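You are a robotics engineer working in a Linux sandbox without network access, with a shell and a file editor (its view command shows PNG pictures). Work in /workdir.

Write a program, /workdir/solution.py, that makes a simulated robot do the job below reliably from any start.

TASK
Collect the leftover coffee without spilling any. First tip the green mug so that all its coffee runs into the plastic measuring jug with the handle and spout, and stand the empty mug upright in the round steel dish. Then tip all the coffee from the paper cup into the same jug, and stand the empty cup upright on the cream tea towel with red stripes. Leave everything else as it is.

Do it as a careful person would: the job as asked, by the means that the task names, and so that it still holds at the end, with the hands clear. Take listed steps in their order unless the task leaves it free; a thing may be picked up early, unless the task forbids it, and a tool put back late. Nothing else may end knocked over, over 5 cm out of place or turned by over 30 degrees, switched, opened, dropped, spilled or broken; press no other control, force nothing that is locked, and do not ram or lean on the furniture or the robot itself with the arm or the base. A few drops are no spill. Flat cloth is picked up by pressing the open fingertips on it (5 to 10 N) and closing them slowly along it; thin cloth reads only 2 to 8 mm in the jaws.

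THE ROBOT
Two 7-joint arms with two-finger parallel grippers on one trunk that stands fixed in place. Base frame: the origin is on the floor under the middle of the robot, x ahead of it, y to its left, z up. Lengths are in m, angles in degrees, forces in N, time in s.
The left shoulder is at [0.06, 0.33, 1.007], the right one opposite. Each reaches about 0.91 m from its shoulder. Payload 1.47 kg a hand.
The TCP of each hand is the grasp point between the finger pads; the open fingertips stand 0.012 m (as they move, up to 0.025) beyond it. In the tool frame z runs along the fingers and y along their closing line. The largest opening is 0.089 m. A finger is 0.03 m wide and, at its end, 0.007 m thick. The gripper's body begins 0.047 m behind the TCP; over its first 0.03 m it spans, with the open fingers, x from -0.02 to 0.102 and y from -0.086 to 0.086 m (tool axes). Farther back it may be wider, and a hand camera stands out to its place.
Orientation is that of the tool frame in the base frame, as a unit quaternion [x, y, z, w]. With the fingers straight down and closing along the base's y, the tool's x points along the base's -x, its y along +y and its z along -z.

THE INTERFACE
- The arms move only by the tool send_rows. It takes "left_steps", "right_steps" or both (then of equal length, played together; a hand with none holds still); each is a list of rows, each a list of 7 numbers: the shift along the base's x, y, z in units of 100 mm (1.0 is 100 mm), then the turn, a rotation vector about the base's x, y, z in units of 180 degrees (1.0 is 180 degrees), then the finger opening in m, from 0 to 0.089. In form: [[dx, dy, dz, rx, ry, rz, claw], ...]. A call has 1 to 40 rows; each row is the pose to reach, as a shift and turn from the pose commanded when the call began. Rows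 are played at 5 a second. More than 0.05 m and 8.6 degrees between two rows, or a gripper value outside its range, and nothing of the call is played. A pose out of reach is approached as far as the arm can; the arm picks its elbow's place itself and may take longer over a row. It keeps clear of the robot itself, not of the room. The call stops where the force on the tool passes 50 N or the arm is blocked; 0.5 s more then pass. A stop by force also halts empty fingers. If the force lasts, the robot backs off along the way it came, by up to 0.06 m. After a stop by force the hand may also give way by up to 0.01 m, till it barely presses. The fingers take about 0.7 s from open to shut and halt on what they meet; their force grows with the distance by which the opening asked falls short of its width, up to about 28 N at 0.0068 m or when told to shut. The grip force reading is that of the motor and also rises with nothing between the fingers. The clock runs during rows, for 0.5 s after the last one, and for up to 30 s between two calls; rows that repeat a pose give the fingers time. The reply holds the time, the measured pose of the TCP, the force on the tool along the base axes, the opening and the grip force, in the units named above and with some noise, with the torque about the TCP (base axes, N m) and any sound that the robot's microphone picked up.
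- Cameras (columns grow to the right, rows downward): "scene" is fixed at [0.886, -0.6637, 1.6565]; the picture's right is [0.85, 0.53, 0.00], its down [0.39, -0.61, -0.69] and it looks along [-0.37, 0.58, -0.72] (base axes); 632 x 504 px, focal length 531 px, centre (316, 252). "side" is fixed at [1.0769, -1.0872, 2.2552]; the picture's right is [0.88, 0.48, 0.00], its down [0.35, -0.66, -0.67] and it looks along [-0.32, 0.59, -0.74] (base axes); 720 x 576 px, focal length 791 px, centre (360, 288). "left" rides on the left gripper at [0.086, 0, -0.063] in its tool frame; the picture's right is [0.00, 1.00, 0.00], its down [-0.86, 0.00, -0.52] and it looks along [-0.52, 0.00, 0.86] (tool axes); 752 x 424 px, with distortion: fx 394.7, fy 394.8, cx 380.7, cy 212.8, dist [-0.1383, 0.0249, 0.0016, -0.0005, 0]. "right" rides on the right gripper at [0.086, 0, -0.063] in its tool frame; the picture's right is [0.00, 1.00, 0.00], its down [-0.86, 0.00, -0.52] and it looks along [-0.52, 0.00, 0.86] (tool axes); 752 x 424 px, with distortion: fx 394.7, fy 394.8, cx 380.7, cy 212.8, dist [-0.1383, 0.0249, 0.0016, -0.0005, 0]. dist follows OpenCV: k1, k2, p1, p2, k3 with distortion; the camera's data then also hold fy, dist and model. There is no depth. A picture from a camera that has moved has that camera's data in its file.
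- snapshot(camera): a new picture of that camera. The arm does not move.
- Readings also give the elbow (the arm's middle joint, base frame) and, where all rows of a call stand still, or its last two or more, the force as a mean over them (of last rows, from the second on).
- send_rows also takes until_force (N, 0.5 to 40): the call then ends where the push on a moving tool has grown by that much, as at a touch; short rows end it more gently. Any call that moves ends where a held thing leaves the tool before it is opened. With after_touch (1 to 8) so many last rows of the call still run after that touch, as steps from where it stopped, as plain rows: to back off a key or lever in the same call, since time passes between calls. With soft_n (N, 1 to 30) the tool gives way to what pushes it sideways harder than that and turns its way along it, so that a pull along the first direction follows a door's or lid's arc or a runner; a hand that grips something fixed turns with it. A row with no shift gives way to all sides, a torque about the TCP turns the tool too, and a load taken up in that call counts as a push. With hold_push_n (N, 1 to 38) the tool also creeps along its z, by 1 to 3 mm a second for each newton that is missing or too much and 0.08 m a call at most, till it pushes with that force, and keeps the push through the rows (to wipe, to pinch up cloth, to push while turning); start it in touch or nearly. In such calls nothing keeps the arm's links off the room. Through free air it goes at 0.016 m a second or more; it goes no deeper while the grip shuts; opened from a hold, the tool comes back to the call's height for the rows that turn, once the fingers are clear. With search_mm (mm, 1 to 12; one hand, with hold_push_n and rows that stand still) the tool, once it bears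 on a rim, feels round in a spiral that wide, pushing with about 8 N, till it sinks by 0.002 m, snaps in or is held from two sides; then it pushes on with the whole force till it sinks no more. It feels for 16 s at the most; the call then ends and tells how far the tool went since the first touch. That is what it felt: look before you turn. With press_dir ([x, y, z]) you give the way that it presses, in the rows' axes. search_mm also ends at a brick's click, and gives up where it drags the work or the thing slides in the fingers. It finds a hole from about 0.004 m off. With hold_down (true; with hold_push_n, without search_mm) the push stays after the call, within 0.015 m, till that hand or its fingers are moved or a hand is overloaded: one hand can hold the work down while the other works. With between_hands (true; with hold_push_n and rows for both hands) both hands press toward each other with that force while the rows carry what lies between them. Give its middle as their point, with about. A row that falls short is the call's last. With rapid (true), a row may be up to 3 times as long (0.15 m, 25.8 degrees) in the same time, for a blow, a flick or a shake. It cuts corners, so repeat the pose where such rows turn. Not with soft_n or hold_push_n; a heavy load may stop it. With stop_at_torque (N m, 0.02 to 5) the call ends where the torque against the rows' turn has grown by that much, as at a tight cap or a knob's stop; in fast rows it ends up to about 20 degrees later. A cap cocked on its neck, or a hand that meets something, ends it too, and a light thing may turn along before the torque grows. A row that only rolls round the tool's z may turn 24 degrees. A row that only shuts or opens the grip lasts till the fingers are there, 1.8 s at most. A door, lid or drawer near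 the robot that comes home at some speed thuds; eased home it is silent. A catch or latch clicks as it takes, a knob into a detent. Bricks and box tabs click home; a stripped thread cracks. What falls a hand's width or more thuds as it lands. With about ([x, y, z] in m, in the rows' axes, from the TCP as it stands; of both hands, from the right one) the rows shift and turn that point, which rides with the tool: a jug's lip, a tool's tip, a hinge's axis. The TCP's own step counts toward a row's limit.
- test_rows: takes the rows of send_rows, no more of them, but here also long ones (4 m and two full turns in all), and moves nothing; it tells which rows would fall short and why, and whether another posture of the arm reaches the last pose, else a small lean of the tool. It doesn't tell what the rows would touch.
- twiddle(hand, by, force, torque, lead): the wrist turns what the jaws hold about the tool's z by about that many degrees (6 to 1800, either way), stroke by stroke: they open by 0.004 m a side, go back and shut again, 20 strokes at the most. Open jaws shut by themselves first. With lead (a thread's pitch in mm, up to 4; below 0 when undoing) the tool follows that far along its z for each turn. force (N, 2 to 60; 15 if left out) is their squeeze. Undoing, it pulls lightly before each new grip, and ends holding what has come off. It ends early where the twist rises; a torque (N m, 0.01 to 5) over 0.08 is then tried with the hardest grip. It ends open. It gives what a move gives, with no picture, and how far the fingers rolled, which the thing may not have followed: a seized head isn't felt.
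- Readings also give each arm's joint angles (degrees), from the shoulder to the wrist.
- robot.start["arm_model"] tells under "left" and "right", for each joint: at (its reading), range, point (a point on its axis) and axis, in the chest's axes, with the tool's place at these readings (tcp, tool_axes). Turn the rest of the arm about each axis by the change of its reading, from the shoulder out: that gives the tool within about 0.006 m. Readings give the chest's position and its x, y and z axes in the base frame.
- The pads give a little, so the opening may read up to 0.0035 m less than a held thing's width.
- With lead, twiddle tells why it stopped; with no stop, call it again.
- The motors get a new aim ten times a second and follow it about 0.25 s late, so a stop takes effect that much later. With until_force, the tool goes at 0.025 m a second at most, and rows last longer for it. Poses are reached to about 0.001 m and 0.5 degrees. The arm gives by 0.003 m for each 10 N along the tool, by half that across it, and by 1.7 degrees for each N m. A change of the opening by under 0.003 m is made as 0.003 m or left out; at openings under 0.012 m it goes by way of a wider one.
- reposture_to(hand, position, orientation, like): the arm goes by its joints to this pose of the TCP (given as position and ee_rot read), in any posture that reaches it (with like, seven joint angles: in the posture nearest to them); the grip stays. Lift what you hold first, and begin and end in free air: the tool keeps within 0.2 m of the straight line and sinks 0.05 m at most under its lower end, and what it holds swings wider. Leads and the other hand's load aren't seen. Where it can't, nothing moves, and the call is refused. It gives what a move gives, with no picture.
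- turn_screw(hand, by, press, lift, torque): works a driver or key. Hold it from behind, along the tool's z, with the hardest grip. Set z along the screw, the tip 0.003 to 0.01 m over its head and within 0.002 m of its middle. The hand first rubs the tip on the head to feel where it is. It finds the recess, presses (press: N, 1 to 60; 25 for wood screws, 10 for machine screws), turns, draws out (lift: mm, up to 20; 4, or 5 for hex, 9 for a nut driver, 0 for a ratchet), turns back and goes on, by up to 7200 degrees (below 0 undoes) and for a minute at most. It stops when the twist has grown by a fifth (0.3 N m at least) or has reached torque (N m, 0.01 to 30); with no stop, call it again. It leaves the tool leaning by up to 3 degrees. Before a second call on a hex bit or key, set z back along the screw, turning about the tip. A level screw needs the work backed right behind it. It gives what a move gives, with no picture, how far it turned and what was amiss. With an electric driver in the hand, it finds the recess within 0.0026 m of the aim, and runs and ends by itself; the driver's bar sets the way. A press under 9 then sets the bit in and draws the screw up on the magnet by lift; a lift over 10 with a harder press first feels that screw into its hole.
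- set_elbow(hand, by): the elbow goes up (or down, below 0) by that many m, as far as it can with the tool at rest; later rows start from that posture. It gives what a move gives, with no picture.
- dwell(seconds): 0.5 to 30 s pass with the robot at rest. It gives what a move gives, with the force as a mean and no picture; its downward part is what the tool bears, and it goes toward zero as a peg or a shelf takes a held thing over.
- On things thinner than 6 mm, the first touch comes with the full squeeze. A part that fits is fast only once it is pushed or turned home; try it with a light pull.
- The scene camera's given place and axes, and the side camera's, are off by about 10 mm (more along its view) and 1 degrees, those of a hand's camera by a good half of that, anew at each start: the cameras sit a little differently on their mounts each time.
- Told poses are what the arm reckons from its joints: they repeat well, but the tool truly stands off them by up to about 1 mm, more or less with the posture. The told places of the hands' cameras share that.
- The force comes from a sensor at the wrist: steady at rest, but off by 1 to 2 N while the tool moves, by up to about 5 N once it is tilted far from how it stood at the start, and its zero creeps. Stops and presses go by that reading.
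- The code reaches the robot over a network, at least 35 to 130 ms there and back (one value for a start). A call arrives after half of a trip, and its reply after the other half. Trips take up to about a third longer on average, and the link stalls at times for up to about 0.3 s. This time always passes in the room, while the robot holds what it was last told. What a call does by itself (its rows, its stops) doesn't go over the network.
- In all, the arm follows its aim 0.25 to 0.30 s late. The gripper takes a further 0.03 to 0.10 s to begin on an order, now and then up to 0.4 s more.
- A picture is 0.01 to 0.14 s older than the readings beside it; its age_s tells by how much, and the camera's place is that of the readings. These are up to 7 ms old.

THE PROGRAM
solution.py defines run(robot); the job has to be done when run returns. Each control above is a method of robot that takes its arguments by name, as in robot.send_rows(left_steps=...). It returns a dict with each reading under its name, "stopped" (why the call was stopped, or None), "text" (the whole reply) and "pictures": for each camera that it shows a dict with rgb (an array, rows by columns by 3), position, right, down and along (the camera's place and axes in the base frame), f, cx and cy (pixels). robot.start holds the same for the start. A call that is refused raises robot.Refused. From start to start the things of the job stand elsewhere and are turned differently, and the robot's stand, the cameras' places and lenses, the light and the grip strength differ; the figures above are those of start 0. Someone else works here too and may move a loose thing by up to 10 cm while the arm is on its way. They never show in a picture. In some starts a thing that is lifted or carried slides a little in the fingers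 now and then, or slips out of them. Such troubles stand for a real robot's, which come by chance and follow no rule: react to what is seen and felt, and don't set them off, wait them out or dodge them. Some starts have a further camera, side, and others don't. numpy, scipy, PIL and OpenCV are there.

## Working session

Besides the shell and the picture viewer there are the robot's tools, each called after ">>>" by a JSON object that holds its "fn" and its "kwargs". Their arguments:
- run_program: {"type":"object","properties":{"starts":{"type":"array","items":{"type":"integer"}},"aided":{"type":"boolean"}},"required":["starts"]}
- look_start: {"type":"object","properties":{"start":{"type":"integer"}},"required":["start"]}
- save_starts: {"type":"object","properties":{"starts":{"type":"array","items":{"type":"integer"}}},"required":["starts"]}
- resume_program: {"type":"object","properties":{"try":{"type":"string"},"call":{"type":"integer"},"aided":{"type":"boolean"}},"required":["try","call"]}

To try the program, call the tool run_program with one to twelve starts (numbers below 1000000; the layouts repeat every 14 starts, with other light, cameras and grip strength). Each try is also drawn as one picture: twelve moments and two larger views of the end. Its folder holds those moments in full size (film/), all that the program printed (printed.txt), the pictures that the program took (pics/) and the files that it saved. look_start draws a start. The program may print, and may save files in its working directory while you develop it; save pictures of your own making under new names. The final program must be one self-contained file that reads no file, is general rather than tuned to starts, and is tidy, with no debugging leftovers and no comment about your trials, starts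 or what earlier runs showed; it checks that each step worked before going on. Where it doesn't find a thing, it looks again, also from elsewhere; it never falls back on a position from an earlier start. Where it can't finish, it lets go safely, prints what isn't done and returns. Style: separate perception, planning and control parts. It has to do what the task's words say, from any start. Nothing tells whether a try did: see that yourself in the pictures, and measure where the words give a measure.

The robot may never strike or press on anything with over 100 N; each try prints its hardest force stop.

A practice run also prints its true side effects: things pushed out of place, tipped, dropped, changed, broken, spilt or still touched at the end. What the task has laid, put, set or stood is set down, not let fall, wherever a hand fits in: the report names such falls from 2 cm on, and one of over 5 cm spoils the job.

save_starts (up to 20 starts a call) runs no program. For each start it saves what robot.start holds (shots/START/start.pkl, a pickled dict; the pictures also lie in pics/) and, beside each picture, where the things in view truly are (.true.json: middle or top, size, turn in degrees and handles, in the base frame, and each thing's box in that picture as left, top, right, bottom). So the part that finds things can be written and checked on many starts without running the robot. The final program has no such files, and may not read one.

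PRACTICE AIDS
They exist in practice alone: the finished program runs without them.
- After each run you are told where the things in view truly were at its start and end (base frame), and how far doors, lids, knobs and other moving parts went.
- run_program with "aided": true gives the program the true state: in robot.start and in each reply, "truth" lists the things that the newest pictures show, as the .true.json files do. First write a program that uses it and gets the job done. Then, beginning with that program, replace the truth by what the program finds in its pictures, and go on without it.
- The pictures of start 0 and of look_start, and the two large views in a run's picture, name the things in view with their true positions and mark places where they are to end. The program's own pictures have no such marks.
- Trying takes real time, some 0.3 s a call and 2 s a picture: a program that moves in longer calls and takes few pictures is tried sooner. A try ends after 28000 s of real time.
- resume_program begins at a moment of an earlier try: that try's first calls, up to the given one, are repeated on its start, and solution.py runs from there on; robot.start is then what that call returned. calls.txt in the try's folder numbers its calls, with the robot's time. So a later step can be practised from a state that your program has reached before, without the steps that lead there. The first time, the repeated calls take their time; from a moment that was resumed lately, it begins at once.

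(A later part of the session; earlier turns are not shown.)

>>> {"fn": "run_program", "kwargs": {"starts": [90006,90007,90008,90009,90010,90011,90012]}}

```text
start 90006: the program ran to its end; ended at 250 s after 177 calls; force stops 0; side effects: none; picture: runs/024_start90006/film.png
truly, at the start (base frame, m): mug middle [0.533, 0.232, 0.807], turned 171.0 degrees; measuring jug middle [0.559, 0.025, 0.832], turned 2.0 degrees; parts dish top [0.545, 0.42, 0.774], turned 2.0 degrees; paper cup middle [0.534, -0.407, 0.816], turned 73.0 degrees; striped linen tea towel middle [0.891, 0.1, 0.761], its own corners [[0.681, 0.405, 0.761], [0.684, -0.195, 0.761], [1.107, -0.198, 0.761], [1.103, 0.401, 0.762]], 100% lying open
truly, at the end (base frame, m): mug middle [0.537, 0.404, 0.821], turned -129.0 degrees; measuring jug middle [0.559, 0.025, 0.832], turned 2.0 degrees; parts dish top [0.545, 0.42, 0.774], turned 2.0 degrees; paper cup middle [0.815, 0.04, 0.817], turned 85.0 degrees; striped linen tea towel middle [0.891, 0.1, 0.761], its own corners [[0.681, 0.405, 0.761], [0.684, -0.195, 0.761], [1.107, -0.198, 0.761], [1.103, 0.401, 0.762]], 100% lying open; steel parts dish middle [0.545, 0.42, 0.781], turned 2.0 degrees; steel carabiner middle [0.719, -0.279, 0.767], turned -82.0 degrees; carabiner gate middle [0.706, -0.28, 0.767], turned to -0.0 degrees (shut 0.0, open 32.0); white slider pen middle [0.79, -0.296, 0.769], turned -92.0 degrees; orange slider pen middle [0.763, -0.302, 0.769], turned -86.0 degrees; blue slider pen middle [0.816, -0.3, 0.769], turned -87.0 degrees; tare key middle [0.726, 0.466, 0.777], slid to -0.0 (shut 0.0, open 0.002); capsule cap middle [0.72, -0.347, 0.802], turned -90.0 degrees; turntable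 key middle [0.866, -0.318, 0.777], slid to -0.0 (shut 0.0, open 0.002); felt tray middle [0.765, -0.332, 0.768], turned -90.0 degrees; pill capsule middle [0.72, -0.347, 0.782], turned -90.0 degrees
truly, parts that move: tare key slides from 0 (shut) to 2 (open) mm: -0 at the start, -0 to -0 on the way, -0 at the end; scale power key slides from 0 (shut) to 2 (open) mm: -0 at the start, -0 to -0 on the way, -0 at the end; fob light button slides from 0 (shut) to 2 (open) mm: -0 at the start, -0 to -0 on the way, -0 at the end; carabiner gate turns from 0 (shut) to 32 (open) degrees: -0 at the start, -0 to -0 on the way, -0 at the end; orange pen thumb slider slides from 0 (shut) to 8 (open) mm: 0 at the start, 0 to 0 on the way, 0 at the end; white pen thumb slider slides from 0 (shut) to 8 (open) mm: 0 at the start, 0 to 0 on the way, 0 at the end; blue pen thumb slider slides from 0 (shut) to 8 (open) mm: 0 at the start, 0 to 0 on the way, 0 at the end; turntable key slides from 0 (shut) to 2 (open) mm: -0 at the start, -0 to -0 on the way, -0 at the end
Done.

start 90007: the program ran to its end; ended at 265 s after 178 calls; force stops 0; side effects: none; picture: runs/024_start90007/film.png
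truly, at the start (base frame, m): mug middle [0.504, 0.186, 0.807], turned 15.0 degrees; measuring jug middle [0.558, -0.139, 0.832], turned -88.0 degrees; parts dish top [0.472, 0.487, 0.774], turned 19.0 degrees; paper cup middle [0.494, -0.402, 0.816], turned -75.0 degrees; striped linen tea towel middle [0.841, 0.05, 0.761], its own corners [[0.631, 0.355, 0.761], [0.634, -0.245, 0.761], [1.056, -0.249, 0.761], [1.054, 0.351, 0.762]], 100% lying open
truly, at the end (base frame, m): mug middle [0.473, 0.499, 0.821], turned 85.0 degrees; measuring jug middle [0.558, -0.139, 0.832], turned -88.0 degrees; paper cup middle [0.825, 0.053, 0.817], turned -23.0 degrees; striped linen tea towel middle [0.841, 0.05, 0.761], its own corners [[0.631, 0.355, 0.761], [0.634, -0.245, 0.761], [1.056, -0.249, 0.761], [1.054, 0.351, 0.762]], 100% lying open; lifting lever middle [0.91, 0.368, 0.851], turned to -0.0 degrees (shut 0.0, open 38.0); steel parts dish middle [0.472, 0.487, 0.781], turned 19.0 degrees; pocket scale middle [0.722, 0.448, 0.769], turned -93.0 degrees
truly, parts that move: tare key slides from 0 (shut) to 2 (open) mm: -0 at the start, -0 to -0 on the way, -0 at the end; scale power key slides from 0 (shut) to 2 (open) mm: -0 at the start, -0 to -0 on the way, -0 at the end; gauge zero key slides from 0 (shut) to 2 (open) mm: -0 at the start, -0 to -0 on the way, -0 at the end; gauge power key slides from 0 (shut) to 2 (open) mm: -0 at the start, -0 to -0 on the way, -0 at the end; fob light button slides from 0 (shut) to 2 (open) mm: -0 at the start, -0 to -0 on the way, -0 at the end; carabiner gate turns from 0 (shut) to 32 (open) degrees: -0 at the start, -0 to -0 on the way, -0 at the end; orange pen thumb slider slides from 0 (shut) to 8 (open) mm: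 0 at the start, 0 to 0 on the way, 0 at the end; white pen thumb slider slides from 0 (shut) to 8 (open) mm: 0 at the start, 0 to 0 on the way, 0 at the end
Done.

start 90008: the program ran to its end; ended at 247 s after 176 calls; force stops 0; side effects: none; picture: runs/024_start90008/film.png
truly, at the start (base frame, m): mug middle [0.437, 0.153, 0.807], turned -76.0 degrees; measuring jug middle [0.467, -0.048, 0.832], turned -135.0 degrees; parts dish top [0.486, 0.4, 0.774], turned -102.0 degrees; paper cup middle [0.419, -0.384, 0.816], turned 62.0 degrees; striped linen tea towel middle [0.791, 0.05, 0.761], its own corners [[0.581, 0.355, 0.761], [0.584, -0.245, 0.761], [1.006, -0.249, 0.761], [1.004, 0.351, 0.762]], 100% lying open
truly, at the end (base frame, m): mug middle [0.497, 0.394, 0.821], turned -28.0 degrees; measuring jug middle [0.467, -0.048, 0.832], turned -135.0 degrees; parts dish top [0.486, 0.4, 0.774], turned -102.0 degrees; paper cup middle [0.772, 0.055, 0.817], turned 37.0 degrees; striped linen tea towel middle [0.791, 0.05, 0.761], its own corners [[0.581, 0.355, 0.761], [0.584, -0.245, 0.761], [1.006, -0.249, 0.761], [1.004, 0.351, 0.762]], 100% lying open; steel parts dish middle [0.486, 0.4, 0.781], turned -102.0 degrees; tare key middle [0.626, 0.416, 0.777], slid to -0.0 (shut 0.0, open 0.002); scale power key middle [0.63, 0.484, 0.777], slid to -0.0 (shut 0.0, open 0.002); show case lid middle [1.077, -0.02, 0.79], turned to -0.0 degrees (shut 0.0, open 100.0); pocket scale middle [0.672, 0.448, 0.769], turned -93.0 degrees; white slider pen middle [0.69, -0.346, 0.769], turned -92.0 degrees; blue slider pen middle [0.716, -0.35, 0.769], turned -87.0 degrees; show case middle [1.078, -0.02, 0.773], turned -90.0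 degrees; steel carabiner middle [0.619, -0.329, 0.767], turned -82.0 degrees; orange slider pen middle [0.663, -0.352, 0.769], turned -86.0 degrees; turntable key middle [0.766, -0.368, 0.777], slid to -0.0 (shut 0.0, open 0.002)
truly, parts that move: tare key slides from 0 (shut) to 2 (open) mm: -0 at the start, -0 to -0 on the way, -0 at the end; scale power key slides from 0 (shut) to 2 (open) mm: -0 at the start, -0 to -0 on the way, -0 at the end; gauge zero key slides from 0 (shut) to 2 (open) mm: -0 at the start, -0 to -0 on the way, -0 at the end; gauge power key slides from 0 (shut) to 2 (open) mm: -0 at the start, -0 to -0 on the way, -0 at the end; contact arm turns from 0 (shut) to 78 (open) degrees: -0 at the start, -0 to -0 on the way, -0 at the end; lifting lever turns from 0 (shut) to 38 (open) degrees: -0 at the start, -0 to -0 on the way, -0 at the end; fob light button slides from 0 (shut) to 2 (open) mm: -0 at the start, -0 to -0 on the way, -0 at the end; carabiner gate turns from 0 (shut) to 32 (open) degrees: -0 at the start, -0 to -0 on the way, -0 at the end
Done.

start 90009: the program ran to its end; ended at 252 s after 178 calls; force stops 0; side effects: none; picture: runs/024_start90009/film.png
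truly, at the start (base frame, m): mug middle [0.414, 0.223, 0.807], turned 82.0 degrees; measuring jug middle [0.509, -0.059, 0.832], turned 11.0 degrees; parts dish top [0.453, 0.541, 0.774], turned 60.0 degrees; paper cup middle [0.561, -0.473, 0.816], turned -67.0 degrees; striped linen tea towel middle [0.841, 0.05, 0.761], its own corners [[0.631, 0.355, 0.761], [0.634, -0.245, 0.761], [1.056, -0.249, 0.761], [1.054, 0.351, 0.762]], 100% lying open
truly, at the end (base frame, m): mug middle [0.447, 0.55, 0.821], turned 133.0 degrees; measuring jug middle [0.509, -0.059, 0.832], turned 11.0 degrees; parts dish top [0.453, 0.541, 0.774], turned 60.0 degrees; paper cup middle [0.766, 0.051, 0.817], turned -61.0 degrees; striped linen tea towel middle [0.841, 0.05, 0.761], its own corners [[0.631, 0.355, 0.761], [0.634, -0.245, 0.761], [1.056, -0.249, 0.761], [1.054, 0.351, 0.762]], 100% lying open; tare key middle [0.676, 0.416, 0.777], slid to -0.0 (shut 0.0, open 0.002); steel carabiner middle [0.669, -0.329, 0.767], turned -82.0 degrees; white slider pen middle [0.74, -0.346, 0.769], turned -92.0 degrees; carabiner gate middle [0.656, -0.33, 0.767], turned to -0.0 degrees (shut 0.0, open 32.0); blue slider pen middle [0.766, -0.35, 0.769], turned -87.0 degrees; orange slider pen middle [0.713, -0.352, 0.769], turned -86.0 degrees; blue pen thumb slider middle [0.766, -0.36, 0.776], slid to 0.0 (shut 0.0, open 0.008); steel parts dish middle [0.453, 0.541, 0.781], turned 60.0 degrees; turntable key middle [0.816, -0.368, 0.777], slid to -0.0 (shut 0.0, open 0.002); scale power key middle [0.68, 0.484, 0.777], slid to -0.0 (shut 0.0, open 0.002); capsule cap middle [0.67, -0.397, 0.802], turned -90.0 degrees
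truly, parts that move: tare key slides from 0 (shut) to 2 (open) mm: -0 at the start, -0 to -0 on the way, -0 at the end; scale power key slides from 0 (shut) to 2 (open) mm: -0 at the start, -0 to -0 on the way, -0 at the end; gauge zero key slides from 0 (shut) to 2 (open) mm: -0 at the start, -0 to -0 on the way, -0 at the end; gauge power key slides from 0 (shut) to 2 (open) mm: -0 at the start, -0 to -0 on the way, -0 at the end; fob light button slides from 0 (shut) to 2 (open) mm: -0 at the start, -0 to -0 on the way, -0 at the end; carabiner gate turns from 0 (shut) to 32 (open) degrees: -0 at the start, -0 to -0 on the way, -0 at the end; orange pen thumb slider slides from 0 (shut) to 8 (open) mm: 0 at the start, 0 to 0 on the way, 0 at the end; blue pen thumb slider slides from 0 (shut) to 8 (open) mm: 0 at the start, 0 to 0 on the way, 0 at the end
Done.

start 90010: the program ran to its end; ended at 303 s after 214 calls; force stops 0; side effects: none; picture: runs/024_start90010/film.png
truly, at the start (base frame, m): mug middle [0.479, 0.18, 0.807], turned 20.0 degrees; measuring jug middle [0.472, -0.034, 0.832], turned 99.0 degrees; parts dish top [0.471, 0.445, 0.774], turned 128.0 degrees; paper cup middle [0.521, -0.398, 0.816], turned 179.0 degrees; striped linen tea towel middle [0.841, 0.1, 0.761], its own corners [[0.631, 0.405, 0.761], [0.634, -0.195, 0.761], [1.056, -0.199, 0.761], [1.054, 0.401, 0.762]], 100% lying open
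truly, at the end (base frame, m): mug middle [0.47, 0.457, 0.821], turned 106.0 degrees; measuring jug middle [0.472, -0.034, 0.832], turned 99.0 degrees; parts dish top [0.471, 0.445, 0.774], turned 128.0 degrees; paper cup middle [0.828, 0.038, 0.817], turned 161.0 degrees; striped linen tea towel middle [0.841, 0.1, 0.761], its own corners [[0.631, 0.405, 0.761], [0.634, -0.195, 0.761], [1.056, -0.199, 0.761], [1.054, 0.401, 0.762]], 100% lying open; steel parts dish middle [0.471, 0.445, 0.781], turned 128.0 degrees; white slider pen middle [0.74, -0.296, 0.769], turned -92.0 degrees; blue slider pen middle [0.766, -0.3, 0.769], turned -87.0 degrees; steel carabiner middle [0.669, -0.279, 0.767], turned -82.0 degrees; orange slider pen middle [0.713, -0.302, 0.769], turned -86.0 degrees; carabiner gate middle [0.656, -0.28, 0.767], turned to -0.0 degrees (shut 0.0, open 32.0); turntable key middle [0.816, -0.318, 0.777], slid to -0.0 (shut 0.0, open 0.002); turntable platter middle [0.898, -0.318, 0.792], turned to -0.0 degrees (shut 0.0, open 360.0); display turntable middle [0.887, -0.318, 0.774], turned -90.0 degrees; capsule cap middle [0.67, -0.347, 0.802], turned -90.0 degrees; felt tray middle [0.715, -0.332, 0.768], turned -90.0 degrees
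truly, parts that move: tare key slides from 0 (shut) to 2 (open) mm: -0 at the start, -0 to -0 on the way, -0 at the end; scale power key slides from 0 (shut) to 2 (open) mm: -0 at the start, -0 to -0 on the way, -0 at the end; gauge zero key slides from 0 (shut) to 2 (open) mm: -0 at the start, -0 to -0 on the way, -0 at the end; fob light button slides from 0 (shut) to 2 (open) mm: -0 at the start, -0 to -0 on the way, -0 at the end; carabiner gate turns from 0 (shut) to 32 (open) degrees: -0 at the start, -0 to -0 on the way, -0 at the end; orange pen thumb slider slides from 0 (shut) to 8 (open) mm: 0 at the start, 0 to 0 on the way, 0 at the end; white pen thumb slider slides from 0 (shut) to 8 (open) mm: 0 at the start, 0 to 0 on the way, 0 at the end; show case lid turns from 0 (shut) to 100 (open) degrees: -0 at the start, -0 to -0 on the way, -0 at the end
Trying again: the green mug slipped in the fingers.
Done.

start 90011: the program ran to its end; ended at 254 s after 176 calls; force stops 0; side effects: none; picture: runs/024_start90011/film.png
truly, at the start (base frame, m): mug middle [0.451, 0.189, 0.807], turned 166.0 degrees; measuring jug middle [0.467, 0.033, 0.832], turned -90.0 degrees; parts dish top [0.493, 0.461, 0.774], turned -82.0 degrees; paper cup middle [0.523, -0.428, 0.816], turned 100.0 degrees; striped linen tea towel middle [0.841, 0.05, 0.761], its own corners [[0.631, 0.355, 0.761], [0.634, -0.245, 0.761], [1.056, -0.249, 0.761], [1.054, 0.351, 0.762]], 100% lying open
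truly, at the end (base frame, m): mug middle [0.493, 0.449, 0.821], turned -92.0 degrees; measuring jug middle [0.467, 0.033, 0.832], turned -90.0 degrees; parts dish top [0.493, 0.461, 0.774], turned -82.0 degrees; paper cup middle [0.829, 0.055, 0.817], turned 85.0 degrees; striped linen tea towel middle [0.841, 0.05, 0.761], its own corners [[0.631, 0.355, 0.761], [0.634, -0.245, 0.761], [1.056, -0.249, 0.761], [1.054, 0.351, 0.762]], 100% lying open; steel parts dish middle [0.493, 0.461, 0.781], turned -82.0 degrees; tare key middle [0.676, 0.416, 0.777], slid to -0.0 (shut 0.0, open 0.002); scale power key middle [0.68, 0.484, 0.777], slid to -0.0 (shut 0.0, open 0.002); pocket scale middle [0.722, 0.448, 0.769], turned -93.0 degrees; white slider pen middle [0.74, -0.346, 0.769], turned -92.0 degrees; blue slider pen middle [0.766, -0.35, 0.769], turned -87.0 degrees; show case lid middle [1.127, -0.02, 0.79], turned to -0.0 degrees (shut 0.0, open 100.0); steel carabiner middle [0.669, -0.329, 0.767], turned -82.0 degrees; blue pen thumb slider middle [0.766, -0.36, 0.776], slid to 0.0 (shut 0.0, open 0.008); orange slider pen middle [0.713, -0.352, 0.769], turned -86.0 degrees; carabiner gate middle [0.656, -0.33, 0.767], turned to -0.0 degrees (shut 0.0, open 32.0)
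truly, parts that move: tare key slides from 0 (shut) to 2 (open) mm: -0 at the start, -0 to -0 on the way, -0 at the end; scale power key slides from 0 (shut) to 2 (open) mm: -0 at the start, -0 to -0 on the way, -0 at the end; gauge zero key slides from 0 (shut) to 2 (open) mm: -0 at the start, -0 to -0 on the way, -0 at the end; gauge power key slides from 0 (shut) to 2 (open) mm: -0 at the start, -0 to -0 on the way, -0 at the end; fob light button slides from 0 (shut) to 2 (open) mm: -0 at the start, -0 to -0 on the way, -0 at the end; carabiner gate turns from 0 (shut) to 32 (open) degrees: -0 at the start, -0 to -0 on the way, -0 at the end; orange pen thumb slider slides from 0 (shut) to 8 (open) mm: 0 at the start, 0 to 0 on the way, 0 at the end; blue pen thumb slider slides from 0 (shut) to 8 (open) mm: 0 at the start, 0 to 0 on the way, 0 at the end
Done.

start 90012: the program ran to its end; ended at 263 s after 176 calls; force stops 0; side effects: none; picture: runs/024_start90012/film.png
truly, at the start (base frame, m): mug middle [0.537, 0.269, 0.807], turned 121.0 degrees; measuring jug middle [0.511, -0.112, 0.832], turned 130.0 degrees; parts dish top [0.527, 0.542, 0.774], turned 1.0 degrees; paper cup middle [0.497, -0.428, 0.816], turned -92.0 degrees; striped linen tea towel middle [0.841, 0.05, 0.761], its own corners [[0.631, 0.355, 0.761], [0.634, -0.245, 0.761], [1.057, -0.248, 0.761], [1.053, 0.351, 0.762]], 100% lying open
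truly, at the end (base frame, m): mug middle [0.515, 0.548, 0.821], turned 159.0 degrees; measuring jug middle [0.511, -0.112, 0.832], turned 130.0 degrees; paper cup middle [0.829, 0.05, 0.817], turned 37.0 degrees; striped linen tea towel middle [0.841, 0.05, 0.761], its own corners [[0.631, 0.355, 0.761], [0.634, -0.245, 0.761], [1.057, -0.248, 0.761], [1.053, 0.351, 0.762]], 100% lying open; lifting lever middle [0.91, 0.368, 0.851], turned to -0.0 degrees (shut 0.0, open 38.0); tare key middle [0.676, 0.416, 0.777], slid to -0.0 (shut 0.0, open 0.002); scale power key middle [0.68, 0.484, 0.777], slid to -0.0 (shut 0.0, open 0.002); pocket scale middle [0.722, 0.448, 0.769], turned -93.0 degrees
truly, parts that move: tare key slides from 0 (shut) to 2 (open) mm: -0 at the start, -0 to -0 on the way, -0 at the end; scale power key slides from 0 (shut) to 2 (open) mm: -0 at the start, -0 to -0 on the way, -0 at the end; gauge zero key slides from 0 (shut) to 2 (open) mm: -0 at the start, -0 to -0 on the way, -0 at the end; gauge power key slides from 0 (shut) to 2 (open) mm: -0 at the start, -0 to -0 on the way, -0 at the end; fob light button slides from 0 (shut) to 2 (open) mm: -0 at the start, -0 to -0 on the way, -0 at the end; carabiner gate turns from 0 (shut) to 32 (open) degrees: -0 at the start, -0 to -0 on the way, -0 at the end; orange pen thumb slider slides from 0 (shut) to 8 (open) mm: 0 at the start, 0 to 0 on the way, 0 at the end; white pen thumb slider slides from 0 (shut) to 8 (open) mm: 0 at the start, 0 to 0 on the way, 0 at the end
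Done.
```

>>> {"fn": "run_program", "kwargs": {"starts": [90013,90014,90015,90016,90017,90018,90019]}}

```text
start 90013: the program ran to its end; ended at 254 s after 177 calls; force stops 0; side effects: none; picture: runs/025_start90013/film.png
truly, at the start (base frame, m): mug middle [0.383, 0.119, 0.807], turned 99.0 degrees; measuring jug middle [0.442, -0.144, 0.832], turned 3.0 degrees; parts dish top [0.429, 0.527, 0.774], turned 138.0 degrees; paper cup middle [0.497, -0.454, 0.816], turned 148.0 degrees; striped linen tea towel middle [0.791, 0.05, 0.761], its own corners [[0.581, 0.355, 0.761], [0.584, -0.245, 0.761], [1.006, -0.249, 0.761], [1.004, 0.351, 0.762]], 100% lying open
truly, at the end (base frame, m): mug middle [0.425, 0.539, 0.821], turned 115.0 degrees; measuring jug middle [0.442, -0.144, 0.832], turned 3.0 degrees; parts dish top [0.429, 0.527, 0.774], turned 138.0 degrees; paper cup middle [0.719, 0.054, 0.817], turned 160.0 degrees; striped linen tea towel middle [0.791, 0.05, 0.761], its own corners [[0.581, 0.355, 0.761], [0.584, -0.245, 0.761], [1.006, -0.249, 0.761], [1.004, 0.351, 0.762]], 100% lying open; white slider pen middle [0.69, -0.346, 0.769], turned -92.0 degrees; blue slider pen middle [0.716, -0.35, 0.769], turned -87.0 degrees; steel carabiner middle [0.619, -0.329, 0.767], turned -82.0 degrees; carabiner gate middle [0.606, -0.33, 0.767], turned to -0.0 degrees (shut 0.0, open 32.0); orange slider pen middle [0.663, -0.352, 0.769], turned -86.0 degrees; blue pen thumb slider middle [0.716, -0.36, 0.776], slid to 0.0 (shut 0.0, open 0.008); turntable key middle [0.766, -0.368, 0.777], slid to -0.0 (shut 0.0, open 0.002); turntable platter middle [0.848, -0.368, 0.792], turned to -0.0 degrees (shut 0.0,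 open 360.0); show case lid middle [1.077, -0.02, 0.79], turned to -0.0 degrees (shut 0.0, open 100.0); capsule cap middle [0.62, -0.397, 0.802], turned -90.0 degrees; display turntable middle [0.837, -0.368, 0.774], turned -90.0 degrees
truly, parts that move: tare key slides from 0 (shut) to 2 (open) mm: -0 at the start, -0 to -0 on the way, -0 at the end; scale power key slides from 0 (shut) to 2 (open) mm: -0 at the start, -0 to -0 on the way, -0 at the end; gauge zero key slides from 0 (shut) to 2 (open) mm: -0 at the start, -0 to -0 on the way, -0 at the end; gauge power key slides from 0 (shut) to 2 (open) mm: -0 at the start, -0 to -0 on the way, -0 at the end; contact arm turns from 0 (shut) to 78 (open) degrees: -0 at the start, -0 to -0 on the way, -0 at the end; lifting lever turns from 0 (shut) to 38 (open) degrees: -0 at the start, -0 to -0 on the way, -0 at the end; fob light button slides from 0 (shut) to 2 (open) mm: -0 at the start, -0 to -0 on the way, -0 at the end; carabiner gate turns from 0 (shut) to 32 (open) degrees: -0 at the start, -0 to -0 on the way, -0 at the end
Done.

start 90014: the program ran to its end; ended at 254 s after 180 calls; force stops 0; side effects: none; picture: runs/025_start90014/film.png
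truly, at the start (base frame, m): mug middle [0.492, 0.195, 0.807], turned -128.0 degrees; measuring jug middle [0.446, -0.056, 0.832], turned -124.0 degrees; parts dish top [0.512, 0.465, 0.774], turned 26.0 degrees; paper cup middle [0.425, -0.356, 0.816], turned -28.0 degrees; striped linen tea towel middle [0.841, 0.05, 0.761], its own corners [[0.631, 0.355, 0.761], [0.634, -0.245, 0.761], [1.057, -0.248, 0.761], [1.053, 0.351, 0.762]], 100% lying open
truly, at the end (base frame, m): mug middle [0.512, 0.452, 0.821], turned -98.0 degrees; measuring jug middle [0.446, -0.056, 0.832], turned -124.0 degrees; parts dish top [0.512, 0.465, 0.774], turned 26.0 degrees; paper cup middle [0.829, 0.054, 0.817], turned -69.0 degrees; striped linen tea towel middle [0.841, 0.05, 0.761], its own corners [[0.631, 0.355, 0.761], [0.634, -0.245, 0.761], [1.057, -0.248, 0.761], [1.054, 0.351, 0.762]], 100% lying open; steel parts dish middle [0.512, 0.465, 0.781], turned 26.0 degrees; tare key middle [0.676, 0.416, 0.777], slid to -0.0 (shut 0.0, open 0.002); white slider pen middle [0.74, -0.346, 0.769], turned -92.0 degrees; blue slider pen middle [0.766, -0.35, 0.769], turned -87.0 degrees; show case lid middle [1.127, -0.02, 0.79], turned to -0.0 degrees (shut 0.0, open 100.0); steel carabiner middle [0.669, -0.329, 0.767], turned -82.0 degrees; white pen thumb slider middle [0.74, -0.356, 0.776], slid to 0.0 (shut 0.0, open 0.008); blue pen thumb slider middle [0.766, -0.36, 0.776], slid to 0.0 (shut 0.0, open 0.008); orange slider pen middle [0.713, -0.352, 0.769], turned -86.0 degrees; carabiner gate middle [0.656, -0.33, 0.767], turned to -0.0 degrees (shut 0.0, open 32.0); turntable key middle [0.816, -0.368, 0.777], slid to -0.0 (shut 0.0, open 0.002)
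truly, parts that move: tare key slides from 0 (shut) to 2 (open) mm: -0 at the start, -0 to -0 on the way, -0 at the end; scale power key slides from 0 (shut) to 2 (open) mm: -0 at the start, -0 to -0 on the way, -0 at the end; gauge zero key slides from 0 (shut) to 2 (open) mm: -0 at the start, -0 to -0 on the way, -0 at the end; gauge power key slides from 0 (shut) to 2 (open) mm: -0 at the start, -0 to -0 on the way, -0 at the end; fob light button slides from 0 (shut) to 2 (open) mm: -0 at the start, -0 to -0 on the way, -0 at the end; carabiner gate turns from 0 (shut) to 32 (open) degrees: -0 at the start, -0 to -0 on the way, -0 at the end; orange pen thumb slider slides from 0 (shut) to 8 (open) mm: 0 at the start, 0 to 0 on the way, 0 at the end; white pen thumb slider slides from 0 (shut) to 8 (open) mm: 0 at the start, 0 to 0 on the way, 0 at the end
Done.

start 90015: the program ran to its end; ended at 272 s after 179 calls; force stops 0; side effects: none; picture: runs/025_start90015/film.png
truly, at the start (base frame, m): mug middle [0.382, 0.148, 0.807], turned -13.0 degrees; measuring jug middle [0.416, -0.152, 0.832], turned -9.0 degrees; parts dish top [0.414, 0.441, 0.774], turned 23.0 degrees; paper cup middle [0.507, -0.505, 0.816], turned 164.0 degrees; striped linen tea towel middle [0.791, 0.05, 0.761], its own corners [[0.581, 0.355, 0.761], [0.584, -0.245, 0.761], [1.006, -0.249, 0.761], [1.004, 0.351, 0.762]], 100% lying open
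truly, at the end (base frame, m): mug middle [0.416, 0.455, 0.821], turned 79.0 degrees; measuring jug middle [0.416, -0.152, 0.832], turned -9.0 degrees; parts dish top [0.414, 0.441, 0.774], turned 23.0 degrees; paper cup middle [0.716, 0.054, 0.817], turned -139.0 degrees; striped linen tea towel middle [0.791, 0.05, 0.761], its own corners [[0.581, 0.355, 0.761], [0.584, -0.245, 0.761], [1.006, -0.249, 0.761], [1.004, 0.351, 0.762]], 100% lying open; white slider pen middle [0.69, -0.346, 0.769], turned -92.0 degrees; blue slider pen middle [0.716, -0.35, 0.769], turned -87.0 degrees; steel carabiner middle [0.619, -0.329, 0.767], turned -82.0 degrees; carabiner gate middle [0.606, -0.33, 0.767], turned to -0.0 degrees (shut 0.0, open 32.0); white pen thumb slider middle [0.69, -0.356, 0.776], slid to 0.0 (shut 0.0, open 0.008); orange slider pen middle [0.663, -0.352, 0.769], turned -86.0 degrees; blue pen thumb slider middle [0.716, -0.36, 0.776], slid to 0.0 (shut 0.0, open 0.008); steel parts dish middle [0.414, 0.441, 0.781], turned 23.0 degrees; turntable key middle [0.766, -0.368, 0.777], slid to -0.0 (shut 0.0, open 0.002); show case lid middle [1.077, -0.02, 0.79], turned to -0.0 degrees (shut 0.0, open 100.0); turntable platter middle [0.848, -0.368, 0.792], turned to -0.0 degrees (shut 0.0, open 360.0)
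truly, parts that move: tare key slides from 0 (shut) to 2 (open) mm: -0 at the start, -0 to -0 on the way, -0 at the end; scale power key slides from 0 (shut) to 2 (open) mm: -0 at the start, -0 to -0 on the way, -0 at the end; gauge zero key slides from 0 (shut) to 2 (open) mm: -0 at the start, -0 to -0 on the way, -0 at the end; gauge power key slides from 0 (shut) to 2 (open) mm: -0 at the start, -0 to -0 on the way, -0 at the end; contact arm turns from 0 (shut) to 78 (open) degrees: -0 at the start, -0 to -0 on the way, -0 at the end; lifting lever turns from 0 (shut) to 38 (open) degrees: -0 at the start, -0 to -0 on the way, -0 at the end; fob light button slides from 0 (shut) to 2 (open) mm: -0 at the start, -0 to -0 on the way, -0 at the end; carabiner gate turns from 0 (shut) to 32 (open) degrees: -0 at the start, -0 to -0 on the way, -0 at the end
Done.

start 90016: the program ran to its end; ended at 263 s after 178 calls; force stops 0; side effects: none; picture: runs/025_start90016/film.png
truly, at the start (base frame, m): mug middle [0.51, 0.17, 0.807], turned -133.0 degrees; measuring jug middle [0.524, -0.114, 0.832], turned -82.0 degrees; parts dish top [0.505, 0.509, 0.774], turned 108.0 degrees; paper cup middle [0.421, -0.359, 0.816], turned 53.0 degrees; striped linen tea towel middle [0.841, 0.05, 0.761], its own corners [[0.631, 0.355, 0.761], [0.634, -0.245, 0.761], [1.056, -0.249, 0.761], [1.054, 0.351, 0.762]], 100% lying open
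truly, at the end (base frame, m): mug middle [0.503, 0.5, 0.821], turned -103.0 degrees; measuring jug middle [0.524, -0.114, 0.832], turned -82.0 degrees; parts dish top [0.505, 0.509, 0.774], turned 108.0 degrees; paper cup middle [0.707, -0.013, 0.817], turned 33.0 degrees; striped linen tea towel middle [0.841, 0.05, 0.761], its own corners [[0.631, 0.355, 0.761], [0.634, -0.245, 0.761], [1.056, -0.249, 0.761], [1.054, 0.351, 0.762]], 100% lying open; steel carabiner middle [0.669, -0.329, 0.767], turned -82.0 degrees; carabiner gate middle [0.656, -0.33, 0.767], turned to -0.0 degrees (shut 0.0, open 32.0); white slider pen middle [0.74, -0.346, 0.769], turned -92.0 degrees; orange slider pen middle [0.713, -0.352, 0.769], turned -86.0 degrees; white pen thumb slider middle [0.74, -0.356, 0.776], slid to 0.0 (shut 0.0, open 0.008); blue slider pen middle [0.766, -0.35, 0.769], turned -87.0 degrees; orange pen thumb slider middle [0.714, -0.362, 0.776], slid to 0.0 (shut 0.0, open 0.008); blue pen thumb slider middle [0.766, -0.36, 0.776], slid to 0.0 (shut 0.0, open 0.008); capsule cap middle [0.67, -0.397, 0.802], turned -90.0 degrees; turntable key middle [0.816, -0.368, 0.777], slid to -0.0 (shut 0.0, open 0.002); felt tray middle [0.715, -0.382, 0.768], turned -90.0 degrees
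truly, parts that move: tare key slides from 0 (shut) to 2 (open) mm: -0 at the start, -0 to -0 on the way, -0 at the end; scale power key slides from 0 (shut) to 2 (open) mm: -0 at the start, -0 to -0 on the way, -0 at the end; gauge zero key slides from 0 (shut) to 2 (open) mm: -0 at the start, -0 to -0 on the way, -0 at the end; gauge power key slides from 0 (shut) to 2 (open) mm: -0 at the start, -0 to -0 on the way, -0 at the end; fob light button slides from 0 (shut) to 2 (open) mm: -0 at the start, -0 to -0 on the way, -0 at the end; carabiner gate turns from 0 (shut) to 32 (open) degrees: -0 at the start, -0 to -0 on the way, -0 at the end; orange pen thumb slider slides from 0 (shut) to 8 (open) mm: 0 at the start, 0 to 0 on the way, 0 at the end; blue pen thumb slider slides from 0 (shut) to 8 (open) mm: 0 at the start, 0 to 0 on the way, 0 at the end
Done.

start 90017: the program ran to its end; ended at 264 s after 179 calls; force stops 0; side effects: none; picture: runs/025_start90017/film.png
truly, at the start (base frame, m): mug middle [0.448, 0.191, 0.807], turned -46.0 degrees; measuring jug middle [0.353, -0.1, 0.832], turned 1.0 degrees; parts dish top [0.416, 0.463, 0.774], turned -109.0 degrees; paper cup middle [0.431, -0.509, 0.816], turned 49.0 degrees; striped linen tea towel middle [0.741, 0.05, 0.761], its own corners [[0.531, 0.355, 0.761], [0.534, -0.245, 0.761], [0.957, -0.248, 0.761], [0.953, 0.351, 0.762]], 100% lying open
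truly, at the end (base frame, m): mug middle [0.424, 0.455, 0.821], turned -50.0 degrees; measuring jug middle [0.353, -0.1, 0.832], turned 1.0 degrees; parts dish top [0.416, 0.463, 0.774], turned -109.0 degrees; paper cup middle [0.732, 0.054, 0.817], turned 62.0 degrees; striped linen tea towel middle [0.741, 0.05, 0.761], its own corners [[0.531, 0.355, 0.761], [0.534, -0.245, 0.761], [0.957, -0.248, 0.761], [0.953, 0.351, 0.762]], 100% lying open; show case lid middle [1.027, -0.02, 0.79], turned to -0.0 degrees (shut 0.0, open 100.0); steel parts dish middle [0.416, 0.463, 0.781], turned -109.0 degrees; show case middle [1.028, -0.02, 0.773], turned -90.0 degrees; blue slider pen middle [0.666, -0.35, 0.769], turned -87.0 degrees; white slider pen middle [0.64, -0.346, 0.769], turned -92.0 degrees; torch button middle [0.981, -0.265, 0.827], slid to -0.0 (shut 0.0, open 0.002); blue pen thumb slider middle [0.666, -0.36, 0.776], slid to 0.0 (shut 0.0, open 0.008); white pen thumb slider middle [0.64, -0.356, 0.776], slid to 0.0 (shut 0.0, open 0.008); steel carabiner middle [0.569, -0.329, 0.767], turned -82.0 degrees; turntable key middle [0.716, -0.368, 0.777], slid to -0.0 (shut 0.0, open 0.002); orange slider pen middle [0.613, -0.352, 0.769], turned -86.0 degrees
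truly, parts that move: tare key slides from 0 (shut) to 2 (open) mm: -0 at the start, -0 to -0 on the way, -0 at the end; scale power key slides from 0 (shut) to 2 (open) mm: -0 at the start, -0 to -0 on the way, -0 at the end; gauge zero key slides from 0 (shut) to 2 (open) mm: -0 at the start, -0 to -0 on the way, -0 at the end; gauge power key slides from 0 (shut) to 2 (open) mm: -0 at the start, -0 to -0 on the way, -0 at the end; contact arm turns from 0 (shut) to 78 (open) degrees: -0 at the start, -0 to -0 on the way, -0 at the end; lifting lever turns from 0 (shut) to 38 (open) degrees: -0 at the start, -0 to -0 on the way, -0 at the end; gauge plunger slides from 0 (shut) to 30 (open) mm: -0 at the start, -0 to -0 on the way, -0 at the end; fob light button slides from 0 (shut) to 2 (open) mm: -0 at the start, -0 to -0 on the way, -0 at the end
Done.

start 90018: the program ran to its end; ended at 267 s after 184 calls; force stops 0; side effects: none; picture: runs/025_start90018/film.png
truly, at the start (base frame, m): mug middle [0.489, 0.128, 0.807], turned -156.0 degrees; measuring jug middle [0.48, -0.035, 0.832], turned -90.0 degrees; parts dish top [0.474, 0.476, 0.774], turned 85.0 degrees; paper cup middle [0.366, -0.436, 0.816], turned -103.0 degrees; striped linen tea towel middle [0.791, 0.1, 0.761], its own corners [[0.581, 0.405, 0.761], [0.584, -0.195, 0.761], [1.006, -0.199, 0.761], [1.004, 0.401, 0.762]], 100% lying open
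truly, at the end (base frame, m): mug middle [0.479, 0.463, 0.821], turned -77.0 degrees; measuring jug middle [0.48, -0.035, 0.832], turned -90.0 degrees; paper cup middle [0.718, 0.105, 0.817], turned 12.0 degrees; striped linen tea towel middle [0.791, 0.1, 0.761], its own corners [[0.581, 0.405, 0.761], [0.584, -0.195, 0.761], [1.007, -0.199, 0.761], [1.004, 0.401, 0.762]], 100% lying open; lifting lever middle [0.86, 0.418, 0.851], turned to -0.0 degrees (shut 0.0, open 38.0); tare key middle [0.626, 0.466, 0.777], slid to -0.0 (shut 0.0, open 0.002); gauge zero key middle [0.847, 0.475, 0.908], slid to -0.0 (shut 0.0, open 0.002); steel parts dish middle [0.474, 0.476, 0.781], turned 85.0 degrees; gauge power key middle [0.847, 0.495, 0.908], slid to -0.0 (shut 0.0, open 0.002); digital caliper middle [0.632, 0.741, 0.763], turned -88.0 degrees
truly, parts that move: tare key slides from 0 (shut) to 2 (open) mm: -0 at the start, -0 to -0 on the way, -0 at the end; scale power key slides from 0 (shut) to 2 (open) mm: -0 at the start, -0 to -0 on the way, -0 at the end; gauge zero key slides from 0 (shut) to 2 (open) mm: -0 at the start, -0 to -0 on the way, -0 at the end; gauge power key slides from 0 (shut) to 2 (open) mm: -0 at the start, -0 to -0 on the way, -0 at the end; lifting lever turns from 0 (shut) to 38 (open) degrees: -0 at the start, -0 to -0 on the way, -0 at the end; fob light button slides from 0 (shut) to 2 (open) mm: -0 at the start, -0 to -0 on the way, -0 at the end; carabiner gate turns from 0 (shut) to 32 (open) degrees: -0 at the start, -0 to -0 on the way, -0 at the end; orange pen thumb slider slides from 0 (shut) to 8 (open) mm: 0 at the start, 0 to 0 on the way, 0 at the end
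Trying again: the paper cup slipped in the fingers.
Done.

start 90019: the program ran to its end; ended at 278 s after 181 calls; force stops 0; side effects: none; picture: runs/025_start90019/film.png
truly, at the start (base frame, m): mug middle [0.441, 0.272, 0.807], turned -6.0 degrees; measuring jug middle [0.466, -0.121, 0.832], turned -45.0 degrees; parts dish top [0.51, 0.559, 0.774], turned -96.0 degrees; paper cup middle [0.42, -0.481, 0.816], turned 34.0 degrees; striped linen tea towel middle [0.841, 0.05, 0.761], its own corners [[0.631, 0.355, 0.761], [0.634, -0.245, 0.761], [1.056, -0.249, 0.761], [1.054, 0.351, 0.762]], 100% lying open
truly, at the end (base frame, m): mug middle [0.519, 0.57, 0.821], turned 54.0 degrees; measuring jug middle [0.466, -0.121, 0.832], turned -45.0 degrees; paper cup middle [0.835, 0.055, 0.817], turned 163.0 degrees; striped linen tea towel middle [0.841, 0.05, 0.761], its own corners [[0.631, 0.355, 0.761], [0.634, -0.245, 0.761], [1.056, -0.249, 0.761], [1.054, 0.351, 0.762]], 100% lying open; lifting lever middle [0.91, 0.368, 0.851], turned to -0.0 degrees (shut 0.0, open 38.0); white desk lamp middle [1.11, 0.216, 1.003], turned -90.0 degrees
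truly, parts that move: tare key slides from 0 (shut) to 2 (open) mm: -0 at the start, -0 to -0 on the way, -0 at the end; scale power key slides from 0 (shut) to 2 (open) mm: -0 at the start, -0 to -0 on the way, -0 at the end; gauge zero key slides from 0 (shut) to 2 (open) mm: -0 at the start, -0 to -0 on the way, -0 at the end; gauge power key slides from 0 (shut) to 2 (open) mm: -0 at the start, -0 to -0 on the way, -0 at the end; fob light button slides from 0 (shut) to 2 (open) mm: -0 at the start, -0 to -0 on the way, -0 at the end; carabiner gate turns from 0 (shut) to 32 (open) degrees: -0 at the start, -0 to -0 on the way, -0 at the end; orange pen thumb slider slides from 0 (shut) to 8 (open) mm: 0 at the start, 0 to 0 on the way, 0 at the end; caliper slider slides from 0 (shut) to 150 (open) mm: -0 at the start, -0 to -0 on the way, -0 at the end
Done.
```

```bash
cd /workdir && cp solution.py good_v3.py && cat endcheck.py && python3 endcheck.py v/e024.png runs/024* && python3 endcheck.py v/e025.png runs/025*; grep -n -i "left the tool\|slip" runs/024_start90010/calls.txt runs/025_start90018/calls.txt | cut -c1-300
```

```text
import sys,glob,json,cv2,numpy as np,re
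def table(d):
    calls=[l.split() for l in open(d+'/calls.txt') if l[0].isdigit()]
    pics=[f for f in sorted(glob.glob(d+'/pics/*.png')) if '/000_' not in f]
    snaps=[int(c[0]) for c in calls if 'snapshot' in c]
    assert len(snaps)==len(pics),(d,len(snaps),len(pics))
    return calls,dict(zip(snaps,pics))
def tile(f,t=''):
    im=cv2.resize(cv2.imread(f)[:,164:588],(220,220),interpolation=cv2.INTER_AREA)
    im=(255*(im/255.)**0.6).astype(np.uint8); cv2.putText(im,t,(4,18),0,.55,(0,0,255),2); return im
if __name__=='__main__':
    cols=[]
    for d in sys.argv[2:]:
        calls,pic=table(d)
        dw=[int(c[0]) for c in calls if 'dwell' in c]; col=[]
        for n,cam in zip((dw[0],dw[-1]),('left','right')):
            fs=[f for k,f in pic.items() if k>n and f.endswith(cam+'.png')]
            col+=[tile(fs[0],d.split('start')[1]+' tipped'),tile(fs[1],'righted')]
        cols.append(np.vstack(col))
    cv2.imwrite(sys.argv[1],np.hstack(cols))
```

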